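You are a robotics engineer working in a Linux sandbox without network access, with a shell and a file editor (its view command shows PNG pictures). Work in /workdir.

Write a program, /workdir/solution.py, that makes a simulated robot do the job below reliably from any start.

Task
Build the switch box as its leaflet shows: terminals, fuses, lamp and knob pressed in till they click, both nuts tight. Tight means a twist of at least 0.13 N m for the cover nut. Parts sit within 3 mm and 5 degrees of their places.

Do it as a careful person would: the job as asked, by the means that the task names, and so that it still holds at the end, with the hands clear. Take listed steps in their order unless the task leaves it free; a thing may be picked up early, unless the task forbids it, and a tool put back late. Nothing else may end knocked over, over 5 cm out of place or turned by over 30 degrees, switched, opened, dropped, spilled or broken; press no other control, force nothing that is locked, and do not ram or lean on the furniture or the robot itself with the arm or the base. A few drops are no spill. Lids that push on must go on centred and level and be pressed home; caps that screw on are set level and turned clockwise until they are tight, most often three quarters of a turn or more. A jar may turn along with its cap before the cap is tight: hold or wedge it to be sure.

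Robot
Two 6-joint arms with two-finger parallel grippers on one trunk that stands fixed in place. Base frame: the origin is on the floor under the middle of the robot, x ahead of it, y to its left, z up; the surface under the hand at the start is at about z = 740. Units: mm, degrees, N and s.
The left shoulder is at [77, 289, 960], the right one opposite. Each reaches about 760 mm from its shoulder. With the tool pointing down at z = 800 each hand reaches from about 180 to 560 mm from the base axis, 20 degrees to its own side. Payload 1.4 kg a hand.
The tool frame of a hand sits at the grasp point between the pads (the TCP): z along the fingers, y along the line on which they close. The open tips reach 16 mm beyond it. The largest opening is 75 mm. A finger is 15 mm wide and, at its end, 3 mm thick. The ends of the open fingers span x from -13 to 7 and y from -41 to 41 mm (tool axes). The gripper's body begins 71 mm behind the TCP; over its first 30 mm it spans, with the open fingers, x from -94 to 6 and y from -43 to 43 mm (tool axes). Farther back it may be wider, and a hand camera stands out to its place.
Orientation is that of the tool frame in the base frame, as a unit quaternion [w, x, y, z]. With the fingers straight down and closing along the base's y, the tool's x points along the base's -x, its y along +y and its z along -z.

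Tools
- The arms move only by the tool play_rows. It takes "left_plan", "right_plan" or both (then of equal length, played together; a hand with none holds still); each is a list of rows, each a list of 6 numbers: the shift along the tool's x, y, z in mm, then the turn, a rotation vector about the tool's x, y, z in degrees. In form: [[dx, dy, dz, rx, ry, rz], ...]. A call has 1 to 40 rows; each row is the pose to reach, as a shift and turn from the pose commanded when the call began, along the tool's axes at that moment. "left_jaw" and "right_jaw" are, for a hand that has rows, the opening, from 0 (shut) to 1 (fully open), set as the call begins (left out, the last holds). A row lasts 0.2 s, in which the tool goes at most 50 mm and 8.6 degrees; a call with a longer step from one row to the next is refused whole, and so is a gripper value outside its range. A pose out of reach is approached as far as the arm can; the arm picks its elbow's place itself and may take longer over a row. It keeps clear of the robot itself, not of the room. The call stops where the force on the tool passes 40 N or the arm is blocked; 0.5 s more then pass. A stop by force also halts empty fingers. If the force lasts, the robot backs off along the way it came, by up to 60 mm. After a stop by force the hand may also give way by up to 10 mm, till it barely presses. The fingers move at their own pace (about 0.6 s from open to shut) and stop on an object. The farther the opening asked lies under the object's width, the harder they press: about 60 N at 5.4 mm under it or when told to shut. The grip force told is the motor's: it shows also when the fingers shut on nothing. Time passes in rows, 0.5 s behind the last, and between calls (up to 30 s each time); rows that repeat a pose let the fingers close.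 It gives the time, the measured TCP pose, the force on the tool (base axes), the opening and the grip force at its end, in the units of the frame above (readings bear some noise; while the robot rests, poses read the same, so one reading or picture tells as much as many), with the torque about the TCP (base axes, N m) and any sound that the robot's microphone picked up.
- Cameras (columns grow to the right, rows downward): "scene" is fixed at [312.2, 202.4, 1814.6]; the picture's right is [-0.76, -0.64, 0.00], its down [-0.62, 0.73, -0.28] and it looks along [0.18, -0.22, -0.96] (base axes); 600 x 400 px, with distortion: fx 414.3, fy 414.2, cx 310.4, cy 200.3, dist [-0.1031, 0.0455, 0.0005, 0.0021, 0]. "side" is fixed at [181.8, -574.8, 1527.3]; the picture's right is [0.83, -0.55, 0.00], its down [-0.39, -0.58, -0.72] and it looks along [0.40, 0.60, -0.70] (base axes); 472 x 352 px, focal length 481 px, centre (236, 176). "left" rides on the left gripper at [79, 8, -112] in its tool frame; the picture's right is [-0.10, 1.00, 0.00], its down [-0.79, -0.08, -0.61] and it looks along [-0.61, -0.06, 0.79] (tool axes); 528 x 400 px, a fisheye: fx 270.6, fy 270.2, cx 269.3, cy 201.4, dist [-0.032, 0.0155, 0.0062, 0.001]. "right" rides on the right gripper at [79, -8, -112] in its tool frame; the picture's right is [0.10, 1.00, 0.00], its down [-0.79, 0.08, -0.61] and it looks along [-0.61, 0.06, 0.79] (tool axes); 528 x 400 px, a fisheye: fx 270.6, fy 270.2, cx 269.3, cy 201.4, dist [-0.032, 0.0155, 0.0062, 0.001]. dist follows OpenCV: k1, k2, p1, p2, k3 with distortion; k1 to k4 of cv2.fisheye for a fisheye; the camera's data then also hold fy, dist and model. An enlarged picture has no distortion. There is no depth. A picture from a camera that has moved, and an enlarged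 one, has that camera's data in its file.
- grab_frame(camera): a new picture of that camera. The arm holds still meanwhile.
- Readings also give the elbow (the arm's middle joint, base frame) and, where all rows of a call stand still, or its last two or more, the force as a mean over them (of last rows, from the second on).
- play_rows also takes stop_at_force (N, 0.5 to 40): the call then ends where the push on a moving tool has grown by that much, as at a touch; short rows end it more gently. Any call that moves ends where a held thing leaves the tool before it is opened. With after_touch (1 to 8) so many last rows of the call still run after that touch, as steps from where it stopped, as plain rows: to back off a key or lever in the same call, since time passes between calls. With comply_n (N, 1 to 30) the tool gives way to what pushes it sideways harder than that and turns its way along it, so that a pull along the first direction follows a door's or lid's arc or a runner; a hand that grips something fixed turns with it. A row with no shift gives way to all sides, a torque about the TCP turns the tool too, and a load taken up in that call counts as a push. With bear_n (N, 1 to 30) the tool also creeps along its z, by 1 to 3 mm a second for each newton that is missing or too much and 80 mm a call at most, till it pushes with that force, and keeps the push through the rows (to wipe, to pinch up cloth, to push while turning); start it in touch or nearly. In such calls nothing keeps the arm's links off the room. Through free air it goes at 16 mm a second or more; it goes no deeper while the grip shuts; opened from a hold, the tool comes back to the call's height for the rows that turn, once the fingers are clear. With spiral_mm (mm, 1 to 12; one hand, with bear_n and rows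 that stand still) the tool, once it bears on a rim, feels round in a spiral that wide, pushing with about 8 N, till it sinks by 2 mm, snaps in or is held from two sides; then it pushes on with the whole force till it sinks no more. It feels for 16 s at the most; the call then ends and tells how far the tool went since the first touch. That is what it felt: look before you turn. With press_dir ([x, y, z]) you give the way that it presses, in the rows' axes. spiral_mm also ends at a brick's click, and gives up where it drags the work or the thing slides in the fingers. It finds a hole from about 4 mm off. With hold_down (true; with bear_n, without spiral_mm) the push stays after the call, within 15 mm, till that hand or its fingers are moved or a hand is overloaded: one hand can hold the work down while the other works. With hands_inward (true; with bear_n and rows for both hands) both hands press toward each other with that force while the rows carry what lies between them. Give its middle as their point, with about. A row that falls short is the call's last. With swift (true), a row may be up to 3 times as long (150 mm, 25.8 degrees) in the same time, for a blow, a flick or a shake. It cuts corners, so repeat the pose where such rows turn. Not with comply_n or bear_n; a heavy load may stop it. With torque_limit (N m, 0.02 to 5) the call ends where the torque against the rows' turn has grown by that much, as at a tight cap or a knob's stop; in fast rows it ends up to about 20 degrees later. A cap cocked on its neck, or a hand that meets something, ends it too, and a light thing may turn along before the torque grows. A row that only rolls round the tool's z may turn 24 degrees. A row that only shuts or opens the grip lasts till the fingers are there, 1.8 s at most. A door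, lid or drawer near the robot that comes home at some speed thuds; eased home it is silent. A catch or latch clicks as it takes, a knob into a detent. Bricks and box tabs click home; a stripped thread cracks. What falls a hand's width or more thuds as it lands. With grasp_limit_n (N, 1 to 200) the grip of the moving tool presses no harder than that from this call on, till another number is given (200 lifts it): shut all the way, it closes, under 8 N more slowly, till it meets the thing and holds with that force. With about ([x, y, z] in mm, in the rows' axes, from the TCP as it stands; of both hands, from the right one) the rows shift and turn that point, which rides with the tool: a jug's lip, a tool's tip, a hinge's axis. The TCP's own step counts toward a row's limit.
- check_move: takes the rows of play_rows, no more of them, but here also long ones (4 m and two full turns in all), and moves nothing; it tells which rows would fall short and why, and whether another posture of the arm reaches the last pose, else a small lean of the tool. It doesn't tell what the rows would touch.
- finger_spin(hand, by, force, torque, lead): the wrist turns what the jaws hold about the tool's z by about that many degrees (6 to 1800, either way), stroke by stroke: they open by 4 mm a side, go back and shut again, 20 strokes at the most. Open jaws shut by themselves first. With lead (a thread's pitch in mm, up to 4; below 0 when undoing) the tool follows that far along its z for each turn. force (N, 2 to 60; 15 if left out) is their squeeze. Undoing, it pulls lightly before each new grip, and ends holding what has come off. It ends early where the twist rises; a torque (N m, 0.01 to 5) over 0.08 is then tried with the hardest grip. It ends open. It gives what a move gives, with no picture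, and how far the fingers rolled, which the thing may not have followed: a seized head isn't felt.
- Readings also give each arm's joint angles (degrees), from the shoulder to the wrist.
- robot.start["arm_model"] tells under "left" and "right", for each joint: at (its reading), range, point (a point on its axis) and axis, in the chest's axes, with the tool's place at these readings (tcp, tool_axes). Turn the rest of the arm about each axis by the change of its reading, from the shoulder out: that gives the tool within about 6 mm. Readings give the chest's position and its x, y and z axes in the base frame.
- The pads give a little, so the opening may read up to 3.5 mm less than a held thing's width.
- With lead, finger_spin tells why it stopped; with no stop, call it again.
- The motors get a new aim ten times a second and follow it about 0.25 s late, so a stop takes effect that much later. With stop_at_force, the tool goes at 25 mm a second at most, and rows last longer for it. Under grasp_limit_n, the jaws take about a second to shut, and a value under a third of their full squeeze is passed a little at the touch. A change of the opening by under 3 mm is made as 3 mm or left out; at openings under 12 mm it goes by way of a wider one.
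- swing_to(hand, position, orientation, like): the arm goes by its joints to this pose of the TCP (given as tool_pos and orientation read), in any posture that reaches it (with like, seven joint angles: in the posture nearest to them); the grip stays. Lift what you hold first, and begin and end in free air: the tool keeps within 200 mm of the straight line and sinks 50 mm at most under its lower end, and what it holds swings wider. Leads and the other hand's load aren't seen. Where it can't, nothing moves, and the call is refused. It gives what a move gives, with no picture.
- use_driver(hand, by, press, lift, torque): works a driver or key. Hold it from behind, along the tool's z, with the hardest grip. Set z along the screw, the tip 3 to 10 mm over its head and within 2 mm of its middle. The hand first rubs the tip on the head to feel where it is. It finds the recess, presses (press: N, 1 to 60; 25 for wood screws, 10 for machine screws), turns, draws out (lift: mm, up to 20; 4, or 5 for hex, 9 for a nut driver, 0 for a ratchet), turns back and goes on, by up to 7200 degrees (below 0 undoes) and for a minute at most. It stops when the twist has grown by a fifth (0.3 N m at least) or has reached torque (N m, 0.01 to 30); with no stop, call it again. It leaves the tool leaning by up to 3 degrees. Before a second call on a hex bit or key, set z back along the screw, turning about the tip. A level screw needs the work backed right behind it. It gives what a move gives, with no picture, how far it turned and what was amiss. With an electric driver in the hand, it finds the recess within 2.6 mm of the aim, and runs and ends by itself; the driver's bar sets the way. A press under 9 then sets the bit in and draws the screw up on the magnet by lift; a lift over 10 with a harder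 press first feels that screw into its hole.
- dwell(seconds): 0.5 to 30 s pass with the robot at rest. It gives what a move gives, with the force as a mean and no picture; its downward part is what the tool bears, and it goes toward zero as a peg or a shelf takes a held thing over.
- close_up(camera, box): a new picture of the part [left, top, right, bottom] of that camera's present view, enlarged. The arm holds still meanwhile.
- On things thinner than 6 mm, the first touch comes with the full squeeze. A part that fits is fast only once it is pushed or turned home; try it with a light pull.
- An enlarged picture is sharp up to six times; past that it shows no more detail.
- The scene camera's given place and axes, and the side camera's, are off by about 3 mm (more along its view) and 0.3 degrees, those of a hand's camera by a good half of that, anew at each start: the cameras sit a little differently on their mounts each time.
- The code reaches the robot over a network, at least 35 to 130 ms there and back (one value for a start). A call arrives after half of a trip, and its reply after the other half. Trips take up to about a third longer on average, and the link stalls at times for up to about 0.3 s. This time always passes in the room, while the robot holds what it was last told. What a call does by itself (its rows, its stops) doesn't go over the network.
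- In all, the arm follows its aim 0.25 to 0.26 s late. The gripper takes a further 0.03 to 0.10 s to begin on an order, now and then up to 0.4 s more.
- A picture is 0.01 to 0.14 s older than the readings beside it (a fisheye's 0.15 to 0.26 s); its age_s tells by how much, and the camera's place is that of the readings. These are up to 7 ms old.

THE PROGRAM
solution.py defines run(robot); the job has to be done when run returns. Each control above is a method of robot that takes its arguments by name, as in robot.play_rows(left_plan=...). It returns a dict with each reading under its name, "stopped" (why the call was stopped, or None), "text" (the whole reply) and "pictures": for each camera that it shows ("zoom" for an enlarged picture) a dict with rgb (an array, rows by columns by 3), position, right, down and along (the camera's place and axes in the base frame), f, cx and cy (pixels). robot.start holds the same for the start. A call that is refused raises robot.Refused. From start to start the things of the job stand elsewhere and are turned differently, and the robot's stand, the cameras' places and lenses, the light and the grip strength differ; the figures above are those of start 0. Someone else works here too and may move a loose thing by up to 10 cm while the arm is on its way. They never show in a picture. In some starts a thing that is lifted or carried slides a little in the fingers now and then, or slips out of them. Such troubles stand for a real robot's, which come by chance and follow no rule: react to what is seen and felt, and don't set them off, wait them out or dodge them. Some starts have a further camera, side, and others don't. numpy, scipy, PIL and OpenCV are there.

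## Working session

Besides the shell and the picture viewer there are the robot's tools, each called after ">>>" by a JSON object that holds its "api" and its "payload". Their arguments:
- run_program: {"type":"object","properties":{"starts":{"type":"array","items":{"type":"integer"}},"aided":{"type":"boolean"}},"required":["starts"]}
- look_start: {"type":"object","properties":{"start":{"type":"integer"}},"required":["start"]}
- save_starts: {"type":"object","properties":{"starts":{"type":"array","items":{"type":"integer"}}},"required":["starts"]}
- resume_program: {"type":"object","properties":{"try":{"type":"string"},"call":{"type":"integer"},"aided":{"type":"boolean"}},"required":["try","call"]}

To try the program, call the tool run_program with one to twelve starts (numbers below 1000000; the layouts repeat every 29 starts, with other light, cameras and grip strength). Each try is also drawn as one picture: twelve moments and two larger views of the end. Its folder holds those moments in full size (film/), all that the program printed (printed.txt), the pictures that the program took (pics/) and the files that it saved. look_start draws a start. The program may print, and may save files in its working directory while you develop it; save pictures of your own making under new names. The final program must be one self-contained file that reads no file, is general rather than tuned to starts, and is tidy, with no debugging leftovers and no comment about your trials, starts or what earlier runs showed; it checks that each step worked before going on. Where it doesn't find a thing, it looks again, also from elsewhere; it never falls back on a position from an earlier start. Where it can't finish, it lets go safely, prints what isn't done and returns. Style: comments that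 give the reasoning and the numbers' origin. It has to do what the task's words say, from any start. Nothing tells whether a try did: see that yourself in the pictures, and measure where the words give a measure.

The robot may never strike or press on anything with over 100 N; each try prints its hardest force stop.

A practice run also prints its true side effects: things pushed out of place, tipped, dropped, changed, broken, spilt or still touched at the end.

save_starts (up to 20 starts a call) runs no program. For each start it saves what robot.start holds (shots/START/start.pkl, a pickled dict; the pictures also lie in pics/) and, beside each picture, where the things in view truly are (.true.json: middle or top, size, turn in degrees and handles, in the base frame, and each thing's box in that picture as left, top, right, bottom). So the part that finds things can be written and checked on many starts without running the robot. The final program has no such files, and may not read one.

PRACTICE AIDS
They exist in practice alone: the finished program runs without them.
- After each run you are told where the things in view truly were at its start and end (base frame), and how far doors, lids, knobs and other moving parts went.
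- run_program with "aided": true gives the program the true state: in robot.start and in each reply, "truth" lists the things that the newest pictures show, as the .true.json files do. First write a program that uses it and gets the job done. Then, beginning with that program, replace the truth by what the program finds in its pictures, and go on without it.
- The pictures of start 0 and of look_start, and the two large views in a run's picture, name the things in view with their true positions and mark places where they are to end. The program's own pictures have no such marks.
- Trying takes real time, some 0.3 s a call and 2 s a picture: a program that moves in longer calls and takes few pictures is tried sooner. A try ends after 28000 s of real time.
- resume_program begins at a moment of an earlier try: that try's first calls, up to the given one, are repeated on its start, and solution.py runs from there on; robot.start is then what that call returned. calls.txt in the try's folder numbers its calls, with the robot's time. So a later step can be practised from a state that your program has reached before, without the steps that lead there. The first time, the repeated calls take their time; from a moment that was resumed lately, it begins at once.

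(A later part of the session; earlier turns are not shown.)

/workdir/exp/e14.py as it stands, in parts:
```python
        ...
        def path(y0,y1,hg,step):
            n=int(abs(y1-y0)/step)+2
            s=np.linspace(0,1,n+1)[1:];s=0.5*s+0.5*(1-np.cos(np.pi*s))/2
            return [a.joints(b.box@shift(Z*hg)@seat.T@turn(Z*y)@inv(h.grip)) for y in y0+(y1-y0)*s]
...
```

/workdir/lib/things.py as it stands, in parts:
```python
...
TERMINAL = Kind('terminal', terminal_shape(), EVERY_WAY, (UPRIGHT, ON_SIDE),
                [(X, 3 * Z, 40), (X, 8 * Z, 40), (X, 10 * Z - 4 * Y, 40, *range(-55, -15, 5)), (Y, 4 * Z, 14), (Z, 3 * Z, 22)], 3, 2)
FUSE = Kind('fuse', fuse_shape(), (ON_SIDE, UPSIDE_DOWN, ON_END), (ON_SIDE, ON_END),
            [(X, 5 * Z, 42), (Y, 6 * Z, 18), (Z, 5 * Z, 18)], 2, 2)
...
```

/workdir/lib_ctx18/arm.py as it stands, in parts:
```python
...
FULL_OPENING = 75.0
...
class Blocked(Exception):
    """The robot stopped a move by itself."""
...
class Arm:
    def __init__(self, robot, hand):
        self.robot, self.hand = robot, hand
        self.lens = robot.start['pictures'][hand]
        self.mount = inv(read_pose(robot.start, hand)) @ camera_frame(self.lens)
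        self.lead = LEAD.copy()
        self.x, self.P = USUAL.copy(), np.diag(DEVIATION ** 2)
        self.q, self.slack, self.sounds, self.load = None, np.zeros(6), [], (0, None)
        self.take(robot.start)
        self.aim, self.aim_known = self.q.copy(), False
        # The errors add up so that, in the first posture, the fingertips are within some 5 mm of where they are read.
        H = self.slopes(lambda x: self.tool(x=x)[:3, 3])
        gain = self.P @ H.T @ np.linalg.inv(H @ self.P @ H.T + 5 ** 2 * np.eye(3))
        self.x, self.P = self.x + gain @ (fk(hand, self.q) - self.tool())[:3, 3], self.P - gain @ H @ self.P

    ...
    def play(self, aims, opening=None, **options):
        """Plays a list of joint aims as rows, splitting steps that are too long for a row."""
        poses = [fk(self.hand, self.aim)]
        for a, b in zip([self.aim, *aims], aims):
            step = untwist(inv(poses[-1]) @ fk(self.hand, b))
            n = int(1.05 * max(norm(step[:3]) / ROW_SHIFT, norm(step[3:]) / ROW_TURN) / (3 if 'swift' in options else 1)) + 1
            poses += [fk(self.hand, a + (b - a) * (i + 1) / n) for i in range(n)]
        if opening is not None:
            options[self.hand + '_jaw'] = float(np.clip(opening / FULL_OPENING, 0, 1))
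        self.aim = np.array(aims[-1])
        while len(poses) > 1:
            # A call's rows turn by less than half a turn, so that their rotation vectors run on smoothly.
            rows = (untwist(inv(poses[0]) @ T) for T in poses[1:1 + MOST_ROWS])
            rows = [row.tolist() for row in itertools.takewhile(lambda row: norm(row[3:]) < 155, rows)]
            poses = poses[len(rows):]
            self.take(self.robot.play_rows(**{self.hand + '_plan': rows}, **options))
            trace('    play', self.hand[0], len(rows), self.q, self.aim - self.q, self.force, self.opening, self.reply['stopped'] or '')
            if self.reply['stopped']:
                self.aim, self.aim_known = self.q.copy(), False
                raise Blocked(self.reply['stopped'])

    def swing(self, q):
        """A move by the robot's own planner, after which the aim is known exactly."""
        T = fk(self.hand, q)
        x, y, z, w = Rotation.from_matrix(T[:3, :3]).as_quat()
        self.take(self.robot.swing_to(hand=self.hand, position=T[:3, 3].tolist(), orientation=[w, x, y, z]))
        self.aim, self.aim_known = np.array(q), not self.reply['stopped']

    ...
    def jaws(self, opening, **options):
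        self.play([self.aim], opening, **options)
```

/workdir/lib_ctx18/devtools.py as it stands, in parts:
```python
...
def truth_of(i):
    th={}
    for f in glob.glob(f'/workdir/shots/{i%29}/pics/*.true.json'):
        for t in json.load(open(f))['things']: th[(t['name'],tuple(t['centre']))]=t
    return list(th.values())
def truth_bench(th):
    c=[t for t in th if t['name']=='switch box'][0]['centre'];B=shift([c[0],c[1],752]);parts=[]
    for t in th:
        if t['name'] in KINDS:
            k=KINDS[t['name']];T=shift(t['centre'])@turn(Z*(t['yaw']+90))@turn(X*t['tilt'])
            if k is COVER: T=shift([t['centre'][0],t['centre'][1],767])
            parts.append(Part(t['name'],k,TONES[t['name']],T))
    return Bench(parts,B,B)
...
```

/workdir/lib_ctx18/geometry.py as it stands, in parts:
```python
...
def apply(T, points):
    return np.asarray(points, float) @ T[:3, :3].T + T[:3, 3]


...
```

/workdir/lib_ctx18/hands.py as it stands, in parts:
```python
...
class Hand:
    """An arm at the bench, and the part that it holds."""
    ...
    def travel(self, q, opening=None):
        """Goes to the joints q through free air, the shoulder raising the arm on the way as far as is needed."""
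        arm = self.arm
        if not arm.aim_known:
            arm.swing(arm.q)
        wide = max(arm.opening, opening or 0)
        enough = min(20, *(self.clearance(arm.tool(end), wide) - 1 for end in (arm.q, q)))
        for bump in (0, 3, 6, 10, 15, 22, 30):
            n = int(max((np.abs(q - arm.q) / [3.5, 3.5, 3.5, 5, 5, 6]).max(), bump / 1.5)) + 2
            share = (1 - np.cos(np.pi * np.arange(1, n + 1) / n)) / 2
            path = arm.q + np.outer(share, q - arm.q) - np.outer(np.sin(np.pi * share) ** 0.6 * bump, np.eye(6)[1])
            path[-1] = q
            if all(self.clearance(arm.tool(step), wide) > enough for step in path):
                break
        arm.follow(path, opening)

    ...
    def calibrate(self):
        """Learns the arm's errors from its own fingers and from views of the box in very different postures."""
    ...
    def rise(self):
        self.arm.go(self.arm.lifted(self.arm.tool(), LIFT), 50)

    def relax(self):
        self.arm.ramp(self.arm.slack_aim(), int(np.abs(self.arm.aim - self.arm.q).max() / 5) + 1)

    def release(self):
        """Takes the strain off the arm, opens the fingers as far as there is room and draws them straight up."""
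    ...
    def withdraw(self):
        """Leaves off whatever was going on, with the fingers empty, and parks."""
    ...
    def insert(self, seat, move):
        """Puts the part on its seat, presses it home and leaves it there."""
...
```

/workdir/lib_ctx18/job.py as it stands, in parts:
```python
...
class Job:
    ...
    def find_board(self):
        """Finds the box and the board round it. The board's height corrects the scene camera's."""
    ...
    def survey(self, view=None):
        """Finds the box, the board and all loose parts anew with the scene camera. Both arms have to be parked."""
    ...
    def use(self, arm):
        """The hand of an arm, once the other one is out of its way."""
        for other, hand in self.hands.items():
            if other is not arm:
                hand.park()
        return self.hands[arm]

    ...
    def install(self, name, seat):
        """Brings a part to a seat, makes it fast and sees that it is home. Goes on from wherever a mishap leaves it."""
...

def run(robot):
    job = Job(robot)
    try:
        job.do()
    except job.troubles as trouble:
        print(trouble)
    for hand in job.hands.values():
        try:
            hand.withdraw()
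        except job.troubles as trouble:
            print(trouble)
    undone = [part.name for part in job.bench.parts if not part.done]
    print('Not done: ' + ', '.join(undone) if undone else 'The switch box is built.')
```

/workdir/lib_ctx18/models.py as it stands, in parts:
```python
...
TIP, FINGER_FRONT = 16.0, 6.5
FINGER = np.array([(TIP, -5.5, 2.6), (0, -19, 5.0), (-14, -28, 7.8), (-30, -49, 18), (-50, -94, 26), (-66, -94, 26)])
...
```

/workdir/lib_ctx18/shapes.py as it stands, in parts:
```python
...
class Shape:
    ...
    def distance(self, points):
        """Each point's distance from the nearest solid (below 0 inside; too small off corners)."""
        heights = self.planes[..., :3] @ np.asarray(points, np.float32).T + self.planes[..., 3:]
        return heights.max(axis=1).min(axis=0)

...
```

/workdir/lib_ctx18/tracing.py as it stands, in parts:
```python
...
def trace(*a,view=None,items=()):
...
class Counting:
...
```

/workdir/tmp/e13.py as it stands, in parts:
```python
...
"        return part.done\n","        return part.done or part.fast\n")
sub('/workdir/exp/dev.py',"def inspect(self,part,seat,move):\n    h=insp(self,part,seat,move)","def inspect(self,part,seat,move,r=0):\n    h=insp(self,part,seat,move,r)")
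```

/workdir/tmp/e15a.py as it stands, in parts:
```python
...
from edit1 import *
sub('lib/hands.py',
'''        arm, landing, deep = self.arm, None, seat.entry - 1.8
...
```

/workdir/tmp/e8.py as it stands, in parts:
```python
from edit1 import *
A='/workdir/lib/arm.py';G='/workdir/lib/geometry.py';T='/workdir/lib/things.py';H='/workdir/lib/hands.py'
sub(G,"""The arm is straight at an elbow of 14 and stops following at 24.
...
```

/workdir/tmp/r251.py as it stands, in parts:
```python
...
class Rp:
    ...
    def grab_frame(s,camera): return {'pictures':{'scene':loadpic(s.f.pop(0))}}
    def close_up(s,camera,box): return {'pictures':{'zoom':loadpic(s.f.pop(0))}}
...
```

```bash
cd /workdir && python3 - <<'E'
def sub(p,old,new):
    s=open(p).read();assert s.count(old)==1,(p,old,s.count(old));open(p,'w').write(s.replace(old,new))
sub('lib/arm.py',"""        self.aim, self.aim_known = self.q.copy(), False
        # The errors add up""","""        self.aim, self.aim_known, self.told_to_shut = self.q.copy(), False, False
        # The errors add up""")
sub('lib/arm.py',"""            options[self.hand + '_jaw'] = float(np.clip(opening / FULL_OPENING, 0, 1))
""","""            options[self.hand + '_jaw'] = float(np.clip(opening / FULL_OPENING, 0, 1))
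            self.told_to_shut = opening == 0
""")
sub('lib/hands.py',"""        arm = self.arm
        if self.part and (self.part.seated or arm.opening < 5):
            self.release()
""","""        arm = self.arm
        if not self.part:
            arm.load, self.width = (0, None), arm.opening
        # A stop may come just as the fingers shut on something, and that must not be carried off unawares.
        caught = not self.part and arm.told_to_shut and arm.opening > 3
        if caught or self.part and (self.part.seated or arm.opening < 5):
            self.release()
""")
sub('exp/dev.py',"DROP=0\n","DROP=0\nSTOP=0\n")
sub('exp/dev.py',"def run(robot):\n","""if STOP:
    import arm as A,inspect as I
    play1=A.Arm.play;HH=[];DD=dict(n=0,rng=None,seen={})
    init1=hands.Hand.__init__
    def init2(self,a,b): init1(self,a,b);HH.append(self)
    hands.Hand.__init__=init2
    def play2(self,aims,opening=None,**o):
        if DD['rng'] is None: DD['rng']=np.random.default_rng(int(abs(self.robot.start['left_tool_pos'][0])*1000))
        st=[(f.function,f.lineno) for f in I.stack(0)[1:] if f.filename.endswith('hands.py')]
        names=[n for n,_ in st];key=tuple(st)
        p=STOP*(3 if opening==0 else 1)/(1+DD['seen'].get(key,0))**0.5*(0.2**DD['seen'].get(('hit',key),0))
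        DD['seen'][key]=DD['seen'].get(key,0)+1
        if st and 'travel' not in names and 'withdraw' not in names and DD['n']<14 and DD['rng'].random()<p:
            k=DD['rng'].integers(len(aims))+1;DD['n']+=1;DD['seen'][('hit',key)]=1
            play1(self,aims[:k],opening,**o);self.aim_known=False
            trace('TROUBLE injected',st[::-1],k,len(aims),self.opening)
            raise A.Blocked('injected stop in %s'%'/'.join(names[::-1]))
        play1(self,aims,opening,**o)
    A.Arm.play=play2
def run(robot):
""")
E
rm -rf snap; cp -r lib snap
cat > solution.py <<'E'
import sys;sys.path.insert(0,'/workdir/snap')
import job,numpy as np,pickle
from tracing import *
from devtools import truth_bench,truth_of
def run(robot):
    r=Counting(robot);pics={}
    for c in ('scene','left','right'):
        reply=robot.grab_frame(camera=c);pics.update(reply['pictures'])
    r.start=dict(robot.start,**{k:v for k,v in reply.items() if k!='pictures'});r.start['pictures']=pics
    j=job.Job(r);b=j.bench
    b.board=b.box=truth_bench(truth_of(278)).box
    right=list(j.hands)[1];right.told_to_shut=True
    j.hands[right].withdraw()
    print(right.opening,right.squeeze)
    for arm,hand in j.hands.items(): arm.swing(hand.parked)
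    view=j.find_board()
    for p,seat in j.steps[:4]: p.T=b.box@seat.T;p.seated=p.done=p.fast=True
    j.survey(view)
    for hand in j.hands.values(): j.use(hand.arm).calibrate()
    p,seat=j.steps[4];print(p.T[:3,3]);print(j.install(p.name,seat))
    for hand in j.hands.values(): hand.withdraw()
E
```

```text
(no output)
```

>>> {"api": "resume_program", "payload": {"try": "060_start278", "call": 275}}

```text
start 278: the program crashed; ended at 673 s after 57 calls; force stops 1, the hardest at 40 N; side effects: sb fuse0 broken; picture: runs/065_start278/film.png
truly, at the start (base frame, mm): cable grommet middle [393.0, 173.0, 765.0], turned -46.0 degrees; cable grommet middle [612.0, 123.0, 765.0], turned 115.0 degrees; cover panel middle [606.0, 245.0, 776.0], turned -90.0 degrees; grey terminal middle [627.0, -273.0, 759.0], turned -139.0 degrees; blue terminal middle [591.0, -129.0, 759.0], turned 60.0 degrees; green terminal middle [360.0, -155.0, 759.0], turned -170.0 degrees; fuse carrier middle [327.0, -227.0, 749.0], turned -141.0 degrees; cover nut middle [424.0, 379.0, 747.0], turned -71.0 degrees; fuse carrier middle [480.0, -147.0, 761.0], turned 157.0 degrees; cover nut middle [410.0, -159.0, 759.0], turned -123.0 degrees; pilot lamp middle [556.0, -275.0, 768.0], turned 90.0 degrees; fluted knob middle [538.0, -122.0, 760.0], turned 164.0 degrees; folded work shirt middle [490.0, 546.0, 769.0], turned -89.0 degrees; folded work shirt middle [507.0, 551.0, 749.0], turned -91.0 degrees; switch box middle [521.0, 20.0, 781.0], turned -90.0 degrees; assembly board middle [521.0, 20.0, 752.0], turned -90.0 degrees
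truly, at the end (base frame, mm): cable grommet middle [393.0, 173.0, 765.0], turned -46.0 degrees; cable grommet middle [612.0, 123.0, 765.0], turned 115.0 degrees; cover panel middle [606.0, 245.0, 776.0], turned -90.0 degrees; grey terminal middle [537.0, 70.0, 771.0], turned 90.0 degrees; blue terminal middle [537.0, 53.0, 771.0], turned 90.0 degrees; green terminal middle [537.0, 36.0, 771.0], turned 90.0 degrees; fuse carrier middle [-8047.0, 1152.0, -60000.0], turned 19.0 degrees; cover nut middle [424.0, 379.0, 747.0], turned -71.0 degrees; fuse carrier middle [536.0, 4.0, 774.0], turned -90.0 degrees; cover nut middle [410.0, -159.0, 759.0], turned -123.0 degrees; pilot lamp middle [556.0, -275.0, 768.0], turned 90.0 degrees; fluted knob middle [538.0, -122.0, 760.0], turned 164.0 degrees; switch box middle [521.0, 20.0, 781.0], turned -90.0 degrees; assembly board middle [521.0, 20.0, 752.0], turned -90.0 degrees; switch box leaflet middle [827.0, 16.0, 873.0], turned -86.0 degrees; folded work shirt middle [490.0, 546.0, 769.0], turned -89.0 degrees
truly, parts that move: top tool cabinet drawer slides from 0 (shut) to 375 (open) mm: 0 at the start, 0 to 0 on the way, 0 at the end
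30.8 0.1
Traceback (most recent call last):
  File "solution.py", line 20, in run
    p,seat=j.steps[4];print(p.T[:3,3]);print(j.install(p.name,seat))
                            ~~~^^^^^^
TypeError: 'NoneType' object is not subscriptable
```

```bash
cd /workdir && sed -n 270,295p runs/065_start278/calls.txt; grep -a -n "play" runs/065_start278/trace.txt | head; ls runs/065_start278/pics | head -20
```

```text
270 566.0 s close_up
271 575.4 s play_rows
272 575.4 s close_up
273 578.0 s play_rows
274 580.1 s play_rows
275 580.9 s play_rows
276 581.0 s grab_frame
277 581.0 s grab_frame
278 581.1 s grab_frame
279 582.1 s play_rows
280 583.0 s play_rows
281 585.8 s play_rows
282 586.6 s swing_to
283 591.5 s play_rows
284 592.3 s swing_to
285 593.1 s swing_to
286 593.1 s grab_frame
287 593.2 s close_up
288 593.2 s close_up
289 593.3 s close_up
290 593.6 s grab_frame
291 593.6 s close_up
292 593.7 s close_up
293 593.8 s close_up
294 593.9 s close_up
295 593.9 s close_up
1:[1 5s]     play r 2 [ 10.6   25.5  129.61  23.6   -3.6  -58.8 ] [-0.   -0.15 -0.07 -0.26  0.09 -0.01] [-1.7 -0.7  2.2] 17.80  
2:[2 6s]     play r 1 [ 10.47  25.5  129.62  23.51  -3.52 -58.8 ] [ 0.12 -0.15 -0.08 -0.16  0.   -0.01] [-1.1  0.3  0. ] 30.80  
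3:[3 9s]     play r 11 [ 10.63  16.12 125.9   36.59  -3.58 -58.8 ] [-0.04 -1.26 -0.84  0.5   0.07 -0.  ] [ 0.1  0.1 -2.1] 30.80  
5:[5 16s]     play r 22 [-49.92 -15.99  98.32  80.    -0.02   0.2 ] [-0.41 -0.44 -1.17  0.67  0.67  0.35] [ 0.9 -0.3 -2.4] 30.80  
117:[31 67s]     play l 27 [-30.22  45.    65.81  49.51  -3.91  -8.9 ] [-0.31  1.59 -1.8  -0.19 -0.49 -0.74] [-6.   4.4 -0.5] 75.10  
121:[34 72s]     play l 19 [-36.58  14.91 117.14   8.82  10.31  13.1 ] [-0.36 -1.31  0.64 -0.41  0.59  0.69] [ 2.9 -2.3 -0.1] 75.10  
124:[36 75s]     play l 15 [-50.11  37.07  81.19  46.2   36.8   64.9 ] [-0.3   0.93 -0.79  0.55  0.61  0.51] [-2.   4.3 -0.6] 75.10  
127:[38 79s]     play l 21 [-17.63  21.93 106.62  19.71 -26.01 -35.  ] [ 0.42 -1.37  0.58 -0.49 -0.77 -0.53] [ 4.  -1.4 -1.4] 75.10  
130:[40 82s]     play l 15 [-17.97  40.08  69.89  55.6  -26.59 -58.5 ] [-0.19  1.11 -0.92  0.41 -0.72 -0.62] [-6.6  2.7 -1.2] 75.10  
133:[42 87s]     play l 33 [ 50.4  -15.98  98.1   79.98   0.    -0.1 ] [-0.09 -0.44  0.5   0.67  0.64  0.66] [1.7 0.1 2.1] 75.10  
314_scene.json
314_scene.png
315_left.json
315_left.png
316_right.json
316_right.png
324_scene.json
324_scene.png
325_zoom.json
325_zoom.png
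326_zoom.json
326_zoom.png
327_zoom.json
327_zoom.png
328_scene.json
328_scene.png
329_zoom.json
329_zoom.png
330_zoom.json
330_zoom.png
```

View /workdir/runs/065_start278/film.png

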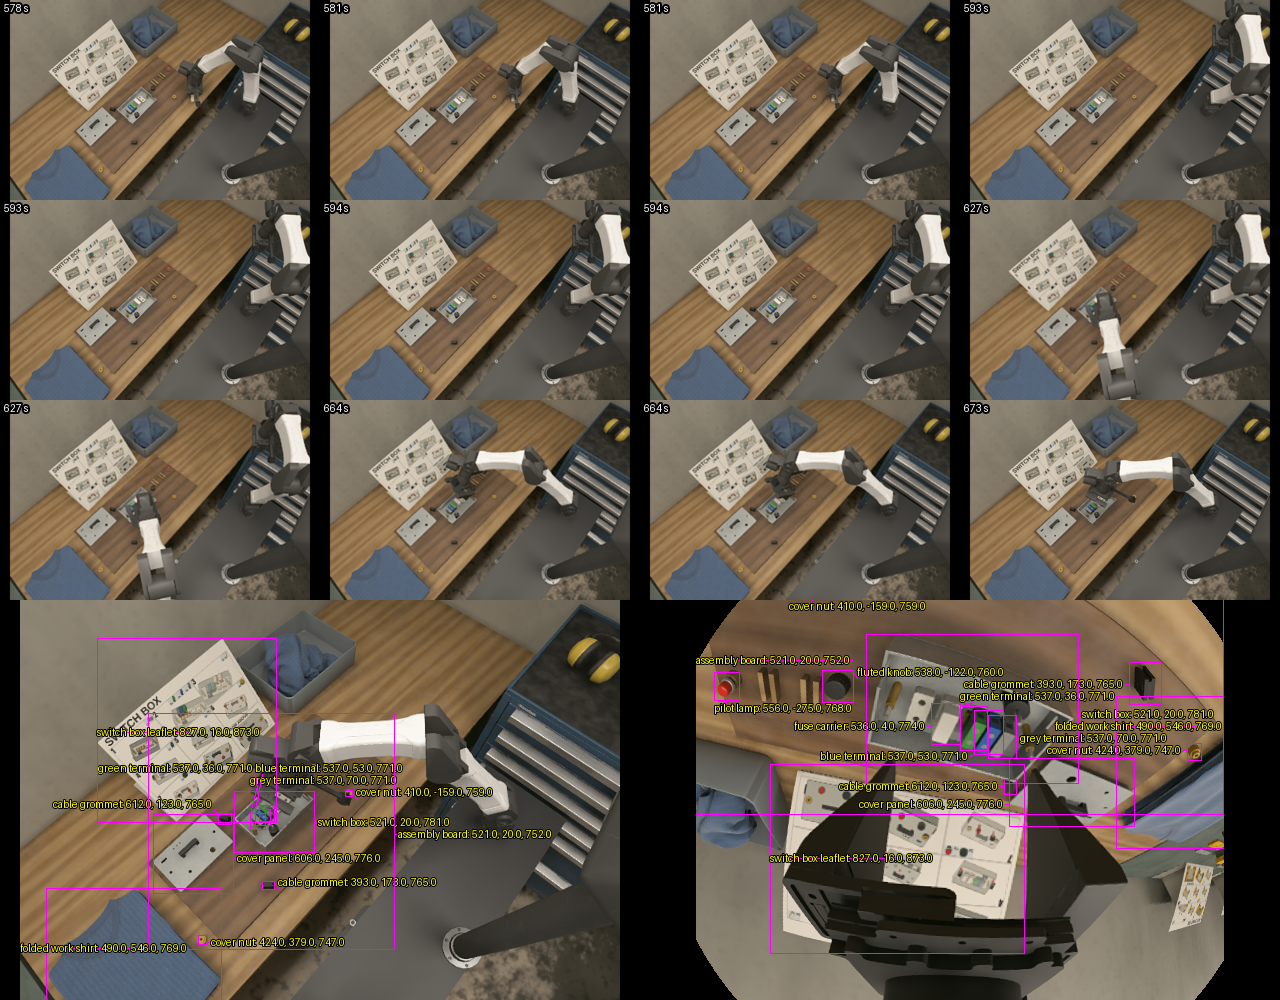

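```bash
cd /workdir && cat > solution.py <<'E'
import sys;sys.path.insert(0,'/workdir/snap')
import job,numpy as np,pickle
from tracing import *
from devtools import truth_bench,truth_of
def run(robot):
    r=Counting(robot);pics={}
    for c in ('left','right'):
        reply=robot.grab_frame(camera=c);pics.update(reply['pictures'])
    r.start=dict(robot.start,**{k:v for k,v in reply.items() if k!='pictures'});r.start['pictures']=pics
    j=job.Job(r);b=j.bench
    b.board=b.box=truth_bench(truth_of(278)).box
    right=list(j.hands)[1];h=j.hands[right]
    def pic():
        robot.dwell(seconds=0.5)
        robot.close_up(camera='right', box=[170, 100, 360, 290]);robot.close_up(camera='scene', box=[340, 165, 400, 225])
    pic();h.relax();right.jaws(31,grasp_limit_n=200);pic();h.rise();pic()
E
```

```text
(no output)
```

>>> {"api": "resume_program", "payload": {"try": "060_start278", "call": 275}}

```text
start 278: the program ran to its end; ended at 589 s after 14 calls; force stops 1, the hardest at 40 N; side effects: none; picture: runs/066_start278/film.png
truly, at the start (base frame, mm): cable grommet middle [393.0, 173.0, 765.0], turned -46.0 degrees; cable grommet middle [612.0, 123.0, 765.0], turned 115.0 degrees; cover panel middle [606.0, 245.0, 776.0], turned -90.0 degrees; grey terminal middle [627.0, -273.0, 759.0], turned -139.0 degrees; blue terminal middle [591.0, -129.0, 759.0], turned 60.0 degrees; green terminal middle [360.0, -155.0, 759.0], turned -170.0 degrees; fuse carrier middle [327.0, -227.0, 749.0], turned -141.0 degrees; cover nut middle [424.0, 379.0, 747.0], turned -71.0 degrees; fuse carrier middle [480.0, -147.0, 761.0], turned 157.0 degrees; cover nut middle [410.0, -159.0, 759.0], turned -123.0 degrees; pilot lamp middle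 [556.0, -275.0, 768.0], turned 90.0 degrees; fluted knob middle [538.0, -122.0, 760.0], turned 164.0 degrees; folded work shirt middle [490.0, 546.0, 769.0], turned -89.0 degrees; folded work shirt middle [507.0, 551.0, 749.0], turned -91.0 degrees; switch box middle [521.0, 20.0, 781.0], turned -90.0 degrees; assembly board middle [521.0, 20.0, 752.0], turned -90.0 degrees
truly, at the end (base frame, mm): cable grommet middle [393.0, 173.0, 765.0], turned -46.0 degrees; cable grommet middle [612.0, 123.0, 765.0], turned 115.0 degrees; cover panel middle [606.0, 245.0, 776.0], turned -90.0 degrees; grey terminal middle [537.0, 70.0, 771.0], turned 90.0 degrees; blue terminal middle [537.0, 53.0, 771.0], turned 90.0 degrees; green terminal middle [537.0, 36.0, 771.0], turned 90.0 degrees; fuse carrier middle [320.0, -234.0, 806.0], turned 19.0 degrees; cover nut middle [424.0, 379.0, 747.0], turned -71.0 degrees; fuse carrier middle [536.0, 4.0, 774.0], turned -90.0 degrees; cover nut middle [410.0, -159.0, 759.0], turned -123.0 degrees; pilot lamp middle [556.0, -275.0, 768.0], turned 90.0 degrees; fluted knob middle [538.0, -122.0, 760.0], turned 164.0 degrees; switch box middle [521.0, 20.0, 781.0], turned -90.0 degrees; assembly board middle [521.0, 20.0, 752.0], turned -90.0 degrees; folded work shirt middle [490.0, 546.0, 769.0], turned -89.0 degrees; folded work shirt middle [507.0, 551.0, 749.0], turned -91.0 degrees
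```

```bash
cd /workdir && python3 tmp/mont.py tmp/m.png 3 $(ls runs/066_start278/pics/*zoom.png | awk 'NR%2==1') $(ls runs/066_start278/pics/*zoom.png | awk 'NR%2==0'); grep -n -A22 "def fuse_shape" lib/models.py; grep -n -A45 "def gripper_shape" lib/models.py
```

```text
102:def fuse_shape():
103-    s = Shape(1.3)
104-    s.soft_block((-21, -9, -4), (21, 9, 14), 1.5)
105-    for m in (1, -1):
106-        s.rod(m * 12, 0, 2.95, -11, -4, 'hs')
107-        s.paint('brass')
108-        s.rod(m * 12, 0, 1.3, -14, -11, 'l')
109-    return s.done()
110-
111-
112-def grommet_shape():
113-    s = Shape(1.3)
114-    s.block(-10.6, 10.6, -2.02, 2.02, -8.7, 12.6, '')
115-    for m in (1, -1):
116-        flange = [(m * y, z) for y, z in ((6.55, 12.6), (6.55, -12.6), (3.53, -12.6), (2.02, -9.6), (2.02, 12.6))]
117-        s.prism(flange, 0, -14.05, 14.05, 'lh')
118-        for y, z in flange[:3]:
119-            s.line((-14.05, y, z), (14.05, y, z))
120-        s.line(*[(m * x, y, 12.6) for x, y in ((14.05, 2.02), (10.6, 2.02), (10.6, -2.02), (14.05, -2.02))])
121-        s.line((m * 10.6, 2.02, -8.7), (m * 10.6, -2.02, -8.7))
122-    return s.done()
123-
124-
181:def gripper_shape(opening):
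182-    """The gripper as its camera sees it, with the fingers' outlines as edges."""
183-    s = Shape(1.0)
184-    for m in (1, -1):
185-        def out(thickness):
186-            return m * (opening / 2 + PAD + thickness)
187-        for rows in zip(FINGER[:-1], FINGER[1:]):
188-            s.hulls.append(np.array([(x, out(y), z) for z, back, thick in rows
189-                                     for x in (FINGER_FRONT, back) for y in (0, thick)]))
190-        s.line((-26.3, out(0), -12), (-17.5, out(0), 2), (-5.3, out(0), 15.5), (5.5, out(0), TIP))
191-        s.line(*[(FINGER_FRONT, out(y), z) for y, z in ((0.3, 15), (1.8, 15), (2.6, 14), (5, 0), (7.8, -14))])
192-    s.block(-94, FINGER_FRONT, -45, 45, -100, -60, '')
193-    return s.done()
194-
195-
196-def gripper_skin():
197-    """Points all over the shut gripper, and for each the way it goes as the fingers open."""
198-    points, sides = [], []
199-    for z in np.r_[np.arange(TIP, -30, -3.0), np.arange(-32, -67, -6.0)]:
200-        back, thick = (np.interp(-z, -FINGER[:, 0], FINGER[:, k]) for k in (1, 2))
201-        gap = 3 if z > -30 else 8
202-        xs = np.linspace(back, FINGER_FRONT, int((FINGER_FRONT - back) / gap) + 2)
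203-        ys = np.linspace(0, thick, int(thick / gap) + 2)
204-        for x, y, m in itertools.product(xs, ys, (1, -1)):
205-            if x in xs[[0, -1]] or y in ys[[0, -1]]:
206-                points.append((x, m * (y + PAD), z))
207-                sides.append(m)
208-    # The body, the motor and wrist behind it, the camera's rod, and the camera on either side of it.
209-    for box in ((-94, 6.5, -45, 45, -101, -66), (-80, -8, -36, 36, -200, -101),
210-                (0, 75, -14, 14, -127, -115), (74, 98, -20, 20, -133, -108)):
211-        grid = [np.linspace(a, b, int((b - a) / 12) + 2) for a, b in zip(box[::2], box[1::2])]
212-        shell = [p for p in itertools.product(*grid) if any(v in g[[0, -1]] for v, g in zip(p, grid))]
213-        points += shell
214-        sides += [0] * len(shell)
215-    return np.array(points), np.outer(sides, Y / 2)
216-
217-
218-SKIN, SKIN_OPENING = gripper_skin()
219-SKIN_HULL = SKIN[ConvexHull(SKIN).vertices]
```

View /workdir/tmp/m.png

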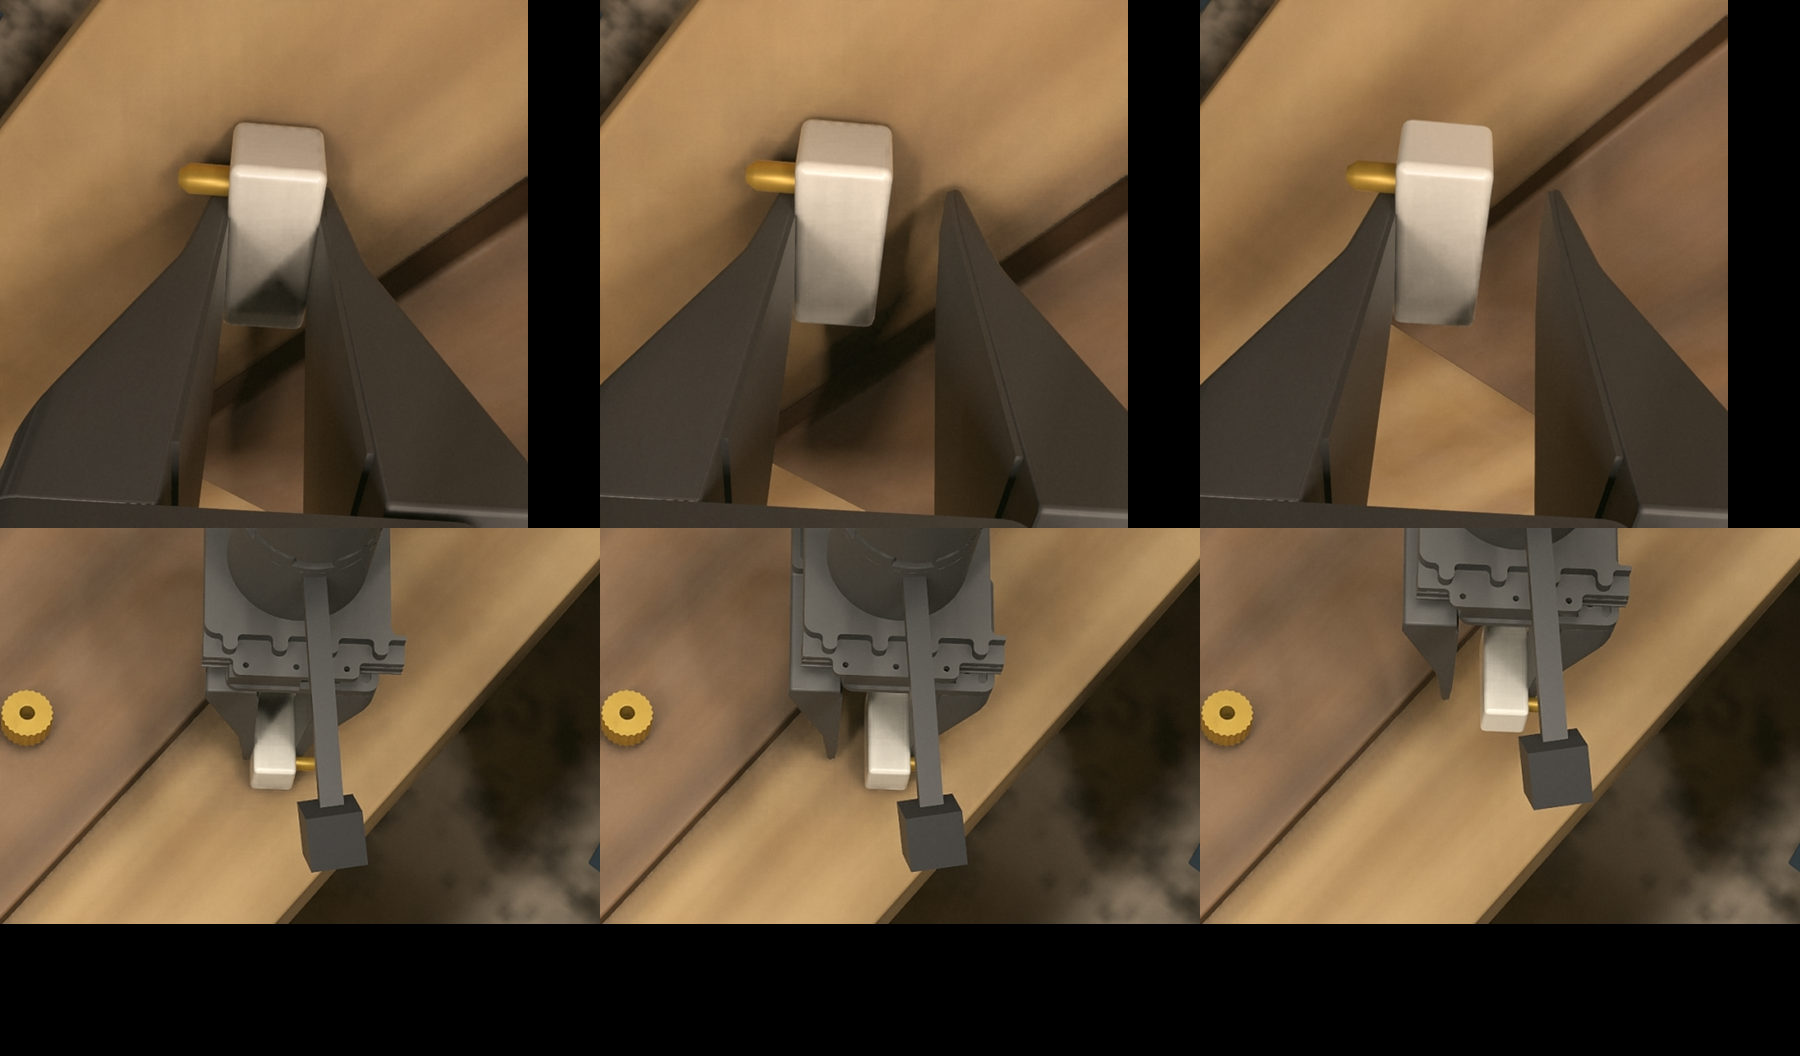

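```bash
cd /workdir; grep -n -A16 "def terminal_shape" lib/models.py; grep -n "^FINGER\|^TIP\|^PAD" lib/*.py; cat > tmp/play.py <<'E'
import sys;sys.path.insert(0,'/workdir/lib')
from devtools import *
zs=np.arange(TIP,-20,-0.25);back=np.interp(-zs,-FINGER[:,0],FINGER[:,1])
out=np.array([(x,z) for z,b in zip(zs,back) for x in (FINGER_FRONT,b)]+[(x,TIP) for x in np.arange(-5.5,6.5,.5)])
for kind in (FUSE,TERMINAL):
    print(kind.name,len(kind.grasps))
    rows={}
    for G,w,d in zip(kind.grasps,kind.widths,kind.depths):
        if abs(G[2,1])<0.9: continue
        side=-np.sign(G[2,1])
        pts=np.array([(x,side*(w/2+y),z) for x,z in out for y in (1.5,3,5)])
        def gap(dx,dz): return kind.shape.distance(apply(G,pts+[dx,0,dz])).min()
        # how much deeper till no sideways shift frees the finger
        deep=next((dz for dz in np.arange(0,15,.5) if max(gap(dx,dz) for dx in np.arange(-8,8,.5))<0),99)
        lean=np.degrees(np.arctan2(G[0,2],G[1,2]))
        if G[1,2]>0.2 and side>0: rows.setdefault(d,[]).append(f'{lean:.0f}:{gap(0,0):.1f}/{deep}')
    for d,r in rows.items(): print(' depth',d,' '.join(r))
E
python3 tmp/play.py; time python3 tmp/p2.py -v > tmp/p2_v5.txt; grep -c . tmp/p2_v5.txt; grep -n "fuse\|termin\|green\|blue\|grey" tmp/p2_v5.txt | grep "w18\|w22" | cut -c1-220
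```

```text
92:def terminal_shape():
93-    s = Shape(1.3)
94-    s.soft_block((-20, -7, -8), (20, 7, 14), 0.8)
95-    for m in (1, -1):
96-        s.prism([(m * 20, -8), (m * 20, -14), (m * 13.4, -14), (m * 11.3, -10.9), (m * 11.3, -8)], 1, -7, 7)
97-        s.circle(m * 9, 0, 14.4, 3.2)
98-        s.line(*[(m * 20.1, y, z) for y, z in rectangle(-4, 4, -3, 5) + [(-4, -3)]])
99-    return s.done()
100-
101-
102-def fuse_shape():
103-    s = Shape(1.3)
104-    s.soft_block((-21, -9, -4), (21, 9, 14), 1.5)
105-    for m in (1, -1):
106-        s.rod(m * 12, 0, 2.95, -11, -4, 'hs')
107-        s.paint('brass')
108-        s.rod(m * 12, 0, 1.3, -14, -11, 'l')
lib/hands.py:8:PADS = (TIP - 5) * Z                            # about where the pads hold a part
lib/models.py:175:TIP, FINGER_FRONT = 16.0, 6.5
lib/models.py:176:FINGER = np.array([(TIP, -5.5, 2.6), (0, -19, 5.0), (-14, -28, 7.8), (-30, -49, 18), (-50, -94, 26), (-66, -94, 26)])
lib/models.py:177:PAD = 0.4                                      # a finger's face lies this much outside the opening read
lib/things.py:185:TIP_EDGE = np.array([FINGER_FRONT, 0, TIP])     # where shut fingers that lean outward touch first
fuse 656
 depth 1.5 5:0.4/99 0:1.1/99 -5:1.5/99 -10:1.5/99 -15:1.5/99 -20:1.5/99 -25:1.4/99 -30:0.9/99 -35:0.4/99
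 depth 4.0 -5:0.1/99 -10:0.6/99 -15:1.1/99 -20:1.5/99 -25:1.4/99 -30:0.9/99 -35:0.4/99
 depth 7.0 -20:-0.3/99 -25:0.0/99 -30:0.2/99 -35:0.3/99
terminal 952
 depth 1.5 0:-0.7/4.0 -5:0.0/5.5 -10:0.9/5.5 -15:1.5/6.5 -20:1.3/7.0 -25:0.7/7.0 -30:-0.1/7.0
 depth 4.0 -10:-0.4/3.0 -15:0.4/4.0 -20:1.2/4.5 -25:0.7/4.5 -30:-0.1/4.5
 depth 7.0 -25:0.3/1.5 -30:-0.1/1.5
Still running in the background as job /tmp/bash_jobs.1000/b0d200324b1c (pid 20511).
```

```bash
cd /workdir && nproc; head -30 tmp/p3.py; echo ------; head -30 tmp/p4.py; echo -----; grep -n "w18\|w22" tmp/p2_v5.txt | grep -v pilot | cut -c1-220; grep moves tmp/p2_v5.txt | tr '\n' ';'; for r in runs/04[3-7]*; do grep -a "PLAN" $r/trace.txt | grep -av pilot | grep -a "w18\|w22" | cut -c1-200; done | wc -l
```

```text
2
"""Plans one part from random places: p3.py seed count"""
import sys,time;sys.path.insert(0,'/workdir/lib')
from devtools import *
from job import *
import tracing
B=pickle.load(open('/workdir/tmp/benches.pkl','rb'))
def shove(self,part,a,b):
    d=(b-a)[:3,3];part.shoves+=1;part.T=shift(unit(d)*(norm(d)-45))@part.T
Hand.shove=shove;Hand.park=lambda s:0
class R(FakeRobot): Refused=KeyError
rng=np.random.default_rng(int(sys.argv[1]))
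for it in range(int(sys.argv[2])):
    i=int(rng.choice([k for k in B if k<29]));j=Job(R(i));b=j.bench
    b.board,b.box,ps=B[i];ps=list(ps)
    for p in b.parts:
        k=[n for n,(name,T) in enumerate(ps) if name==p.name][0];p.T=ps.pop(k)[1]
    n=int(rng.choice([0,1,2,3,4,5,6,8,9,10]))
    for p,seat in j.steps[:n]: p.T=b.box@seat.T;p.seated=True
    p,seat=j.steps[n]
    for q in b.parts:
        if q is not p and q.name==p.name and not q.seated: q.name='other'
    T0=p.T
    for _ in range(200):
        a=rng.uniform(0,360);r=rng.uniform(30,100)
        xy=T0[:2,3]+r*np.array([np.cos(np.radians(a)),np.sin(np.radians(a))])
        lie=p.kind.lies[0] if rng.random()<float(sys.argv[3]) else p.kind.lies[rng.integers(len(p.kind.lies))]
        T=shift((*xy,0))@turn(Z*rng.uniform(0,360))@lie
        f=b.floor(apply(T,p.kind.shape.skin),p)
        T=shift(Z*f.max())@T
        if np.ptp(f)<.5 and f.max()<754 and min(b.clearance(apply(T,p.kind.shape.skin),p)[1:])>8 and 310<xy[0]<680: break
------
"""Plans one part from random places off the board: p4.py seed count"""
import sys,time;sys.path.insert(0,'/workdir/lib')
from devtools import *
from job import *
import tracing
B=pickle.load(open('/workdir/tmp/benches.pkl','rb'))
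def shove(self,part,a,b):
    d=(b-a)[:3,3];part.shoves+=1;part.T=shift(unit(d)*(norm(d)-45))@part.T
Hand.shove=shove;Hand.park=lambda s:0
class R(FakeRobot): Refused=KeyError
rng=np.random.default_rng(int(sys.argv[1]))
it=0
while it<int(sys.argv[2]):
    i=int(rng.choice([k for k in B if k<29]));j=Job(R(i));b=j.bench
    b.board,b.box,ps=B[i];ps=list(ps)
    for p in b.parts:
        k=[n for n,(name,T) in enumerate(ps) if name==p.name][0];p.T=ps.pop(k)[1]
    n=int(rng.choice([0,1,2,3,4,5,6,8,9,10]))
    for p,seat in j.steps[:n]: p.T=b.box@seat.T;p.seated=True
    p,seat=j.steps[n]
    for q in b.parts:
        if q is not p and q.name==p.name and not q.seated: q.name='other'
    T0=p.T
    for _ in range(20):
        a=rng.uniform(0,360);r=rng.uniform(30,100)
        xy=T0[:2,3]+r*np.array([np.cos(np.radians(a)),np.sin(np.radians(a))])
        l=xy-b.board[:2,3]
        if not (abs(l[1])>345 or l[0]>150 or l[0]<-205) or xy[0]<300 or l[0]>195 or (l[1]>375 and l[0]>-190): continue
        T=shift((*xy,0))@turn(Z*rng.uniform(0,360))@p.kind.lies[0]
        f=b.floor(apply(T,p.kind.shape.skin),p)
-----
6:   fuse car 1.1s r w42 d1.5 CD50>BD40 (0.0,0.1)@34,-235,16 | r w18 d1.5 CD30>CD30 (0.0,0.3) 
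19:   fuse car 0.6s r w18 d1.5 CD25>CD25 (0.1,0.2) 
44:   fuse car 1.7s r w18 d4.0 CD30>CD30 (0.0,0.0)@-129,-70,9 | r w42 d1.5 BD35>CD55 (0.0,1.4) 
45:   fuse car 0.9s r w18 d1.5 CD20>CD20 (0.0,0.2) 
54:   green te 8.1s r w22 d1.5 CD0>CD0 (0.0,0.0)@-110,-149,7 | r w40 d1.5 BD35>CD55 (0.0,0.0)@-130,-70,14 | l w40 d7.0 BD5>BD5 (0.0,0.0) 
57:   fuse car 0.3s r w18 d1.5 CD35>CD35 (0.2,0.2) 
58:   fuse car 0.9s r w42 d1.5 CD45>BD45 (0.0,0.1)@35,-234,16 | r w18 d1.5 CD35>CD35 (0.0,0.4) 
71:   fuse car 0.9s r w18 d1.5 CD20>CD20 (0.0,0.2) 
83:   fuse car 0.1s l w18 d1.5 CD40>CD40 (0.1,0.1) 
84:   fuse car 4.8s r w42 d7.0 BD1>BD0 (0.0,0.1)@-130,-290,9 | r w42 d1.5 CD50>BD40 (0.0,0.1)@35,-235,16 | r w18 d1.5 CD40>CD40 (0.0,0.4) 
94:   blue ter 5.9s r w22 d1.5 BD0>CD0 (0.0,0.0)@-70,-250,7 | r w40 d1.5 BD35>CD55 (0.0,0.0)@-130,190,14 | l w40 d1.5 CD40>CD40 (0.0,0.2) 
97:   fuse car 1.7s r w18 d4.0 CD25>CD25 (0.0,0.0)@-110,-210,9 | r w42 d4.0 BD35>CD55 (0.0,0.3)@35,-175,16 | r w42 d1.5 CD25>CD25 (0.0,0.1) 
109:   fuse car 0.4s r w18 d1.5 CD30>CD30 (0.1,0.1) 
110:   fuse car 1.9s r w42 d4.0 CD0>CD0 (0.0,0.0)@-131,-289,9 | r w42 d1.5 CD50>BD40 (0.0,0.1)@34,-234,16 | r w18 d1.5 CD25>CD25 (0.0,0.2) 
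136:   fuse car 1.1s r w18 d4.0 CD30>CD30 (0.0,0.0)@-130,-210,9 | r w42 d1.5 BD35>CD55 (0.0,1.5) 
137:   fuse car 1.3s r w42 d4.0 CD10>CD10 (0.0,0.0)@-130,-50,9 | r w42 d1.5 CD50>BD40 (0.0,0.1)@35,-235,16 | r w18 d1.5 CD40>CD40 (0.0,0.4) 
150:   fuse car 0.7s r w42 d4.0 BD35>CD55 (0.0,0.2)@35,-175,16 | r w18 d1.5 CD40>CD40 (0.0,0.4) 
160:   blue ter 9.5s r w22 d1.5 CD0>CD0 (0.0,0.0)@-130,-291,7 | r w40 d1.5 BD35>CD55 (0.0,0.0)@-130,-111,14 | r w40 d10.0 CD25>CD25 (0.0,0.4) 
175:   grey ter 9.6s r w22 d4.0 CD31>CD10 (0.1,0.1)@-130,-30,7 | l w40 d1.5 BD35>CD55 (0.0,0.0)@-130,290,14 | l w40 d1.5 CD25>CD25 (0.0,0.4) 
176:   fuse car 1.2s r w18 d4.0 CD15>CD15 (0.0,0.0)@-70,-170,9 | r w42 d1.5 BD35>CD55 (0.0,1.4) 
177:   fuse car 0.9s r w42 d1.5 CD45>BD45 (0.7,0.1)@35,-235,16 | r w18 d1.5 CD30>CD30 (0.0,0.4) 
188:   grey ter 3.8s r w22 d1.5 CD26>BD0 (0.1,0.0)@-130,-91,7 | l w40 d1.5 BD35>CD55 (0.0,0.0)@-130,-91,14 | l w40 d4.0 CD20>CD20 (0.0,0.3) 
189:   fuse car 0.1s l w18 d1.5 CD40>CD40 (0.4,0.1) 
190:   fuse car 1.0s r w42 d1.5 CD35>CD35 (0.0,0.0)@-130,-211,9 | r w42 d1.5 CD45>BD45 (0.0,0.1)@35,-235,16 | r w18 d1.5 CD40>CD40 (0.0,0.4) 
199:   green te 7.7s l w22 d1.5 BD12>CD10 (0.0,0.0)@-130,89,7 | l w40 d1.5 BD35>CD55 (0.0,0.0)@-50,169,14 | l w40 d7.0 CD40>CD40 (0.0,0.2) 
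202:   fuse car 1.2s r w18 d4.0 CD30>CD30 (0.0,0.0)@-130,-191,9 | r w42 d1.5 BD35>CD55 (0.0,1.4) 
203:   fuse car 0.7s r w18 d1.5 CD25>CD25 (0.1,0.2) 
215:   grey ter 9.4s r w22 d1.5 CD18>CD30 (0.3,0.0)@-130,-211,7 | r w40 d1.5 BD35>CD55 (0.0,0.0)@-130,-131,14 | l w40 d4.0 CD20>CD20 (0.0,0.2) 
217:   fuse car 0.3s r w18 d1.5 CD40>CD40 (0.3,0.4) 
230:   fuse car 2.4s r w18 d4.0 CD5>CD5 (0.0,0.0)@-70,-250,9 | r w42 d1.5 CD50>BD40 (0.0,0.1)@35,-235,16 | r w18 d1.5 CD25>CD25 (0.0,0.2) 
242:   fuse car 0.8s r w42 d1.5 CD55>BD35 (0.0,0.4)@35,-235,16 | r w18 d1.5 CD50>CD50 (0.1,0.2) 
243:   fuse car 1.5s r w18 d4.0 CD30>CD30 (0.0,0.0)@-130,-210,9 | r w42 d1.5 CD50>BD40 (0.0,0.1)@35,-235,16 | r w18 d1.5 CD45>CD45 (0.1,0.4) 
254:   grey ter 2.6s r w22 d1.5 CD25>CD25 (0.0,0.0)@-130,-129,7 | r w40 d1.5 BD35>CD55 (0.0,0.0)@-130,-129,14 | l w40 d1.5 CD25>CD25 (0.0,0.4) 
269:   fuse car 2.4s r w42 d4.0 CD13>BD5 (0.0,0.0)@-130,-290,9 | r w42 d1.5 CD50>BD40 (0.0,0.1)@35,-235,16 | r w18 d1.5 CD25>CD25 (0.0,0.2) 
281:   fuse car 1.3s r w18 d4.0 CD20>CD20 (0.3,0.0)@-130,-290,9 | r w42 d1.5 BD35>CD55 (0.0,1.4) 
282:   fuse car 0.4s r w18 d1.5 CD30>CD30 (0.1,0.3) 
295:   fuse car 0.3s r w18 d1.5 CD40>CD40 (0.3,0.4) 
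304:   green te 6.6s r w22 d1.5 CD20>CD20 (0.0,0.0)@-130,-70,7 | l w40 d1.5 BD35>CD55 (0.0,0.0)@-130,10,14 | l w40 d10.0 CD0>BD0 (0.0,0.0) 
307:   fuse car 1.1s r w18 d1.5 CD35>CD35 (0.0,0.0)@-130,-290,9 | r w42 d1.5 BD35>CD55 (0.0,1.7) 
308:   fuse car 0.1s r w18 d1.5 CD40>CD40 (0.3,0.5) 
320:   fuse car 1.1s r w42 d1.5 CD55>BD35 (0.0,0.1)@34,-235,16 | r w18 d4.0 CD20>CD20 (0.1,0.1) 
0 moves 18 19s ;1 moves 18 26s ;2 moves 20 20s ;3 moves 16 16s ;4 moves 20 24s ;5 moves 17 24s ;6 moves 18 18s ;7 moves 19 21s ;8 moves 19 18s ;9 moves 20 25s ;10 moves 22 22s ;11 moves 17 16s ;12 moves 19 28s ;13 moves 19 26s ;14 moves 19 18s ;15 moves 17 18s ;16 moves 19 28s ;17 moves 25 28s ;18 moves 19 18s ;19 moves 19 14s ;20 moves 21 34s ;21 moves 18 19s ;22 moves 16 13s ;23 moves 18 20s ;24 moves 21 27s ;25 moves 21 25s ;51
```

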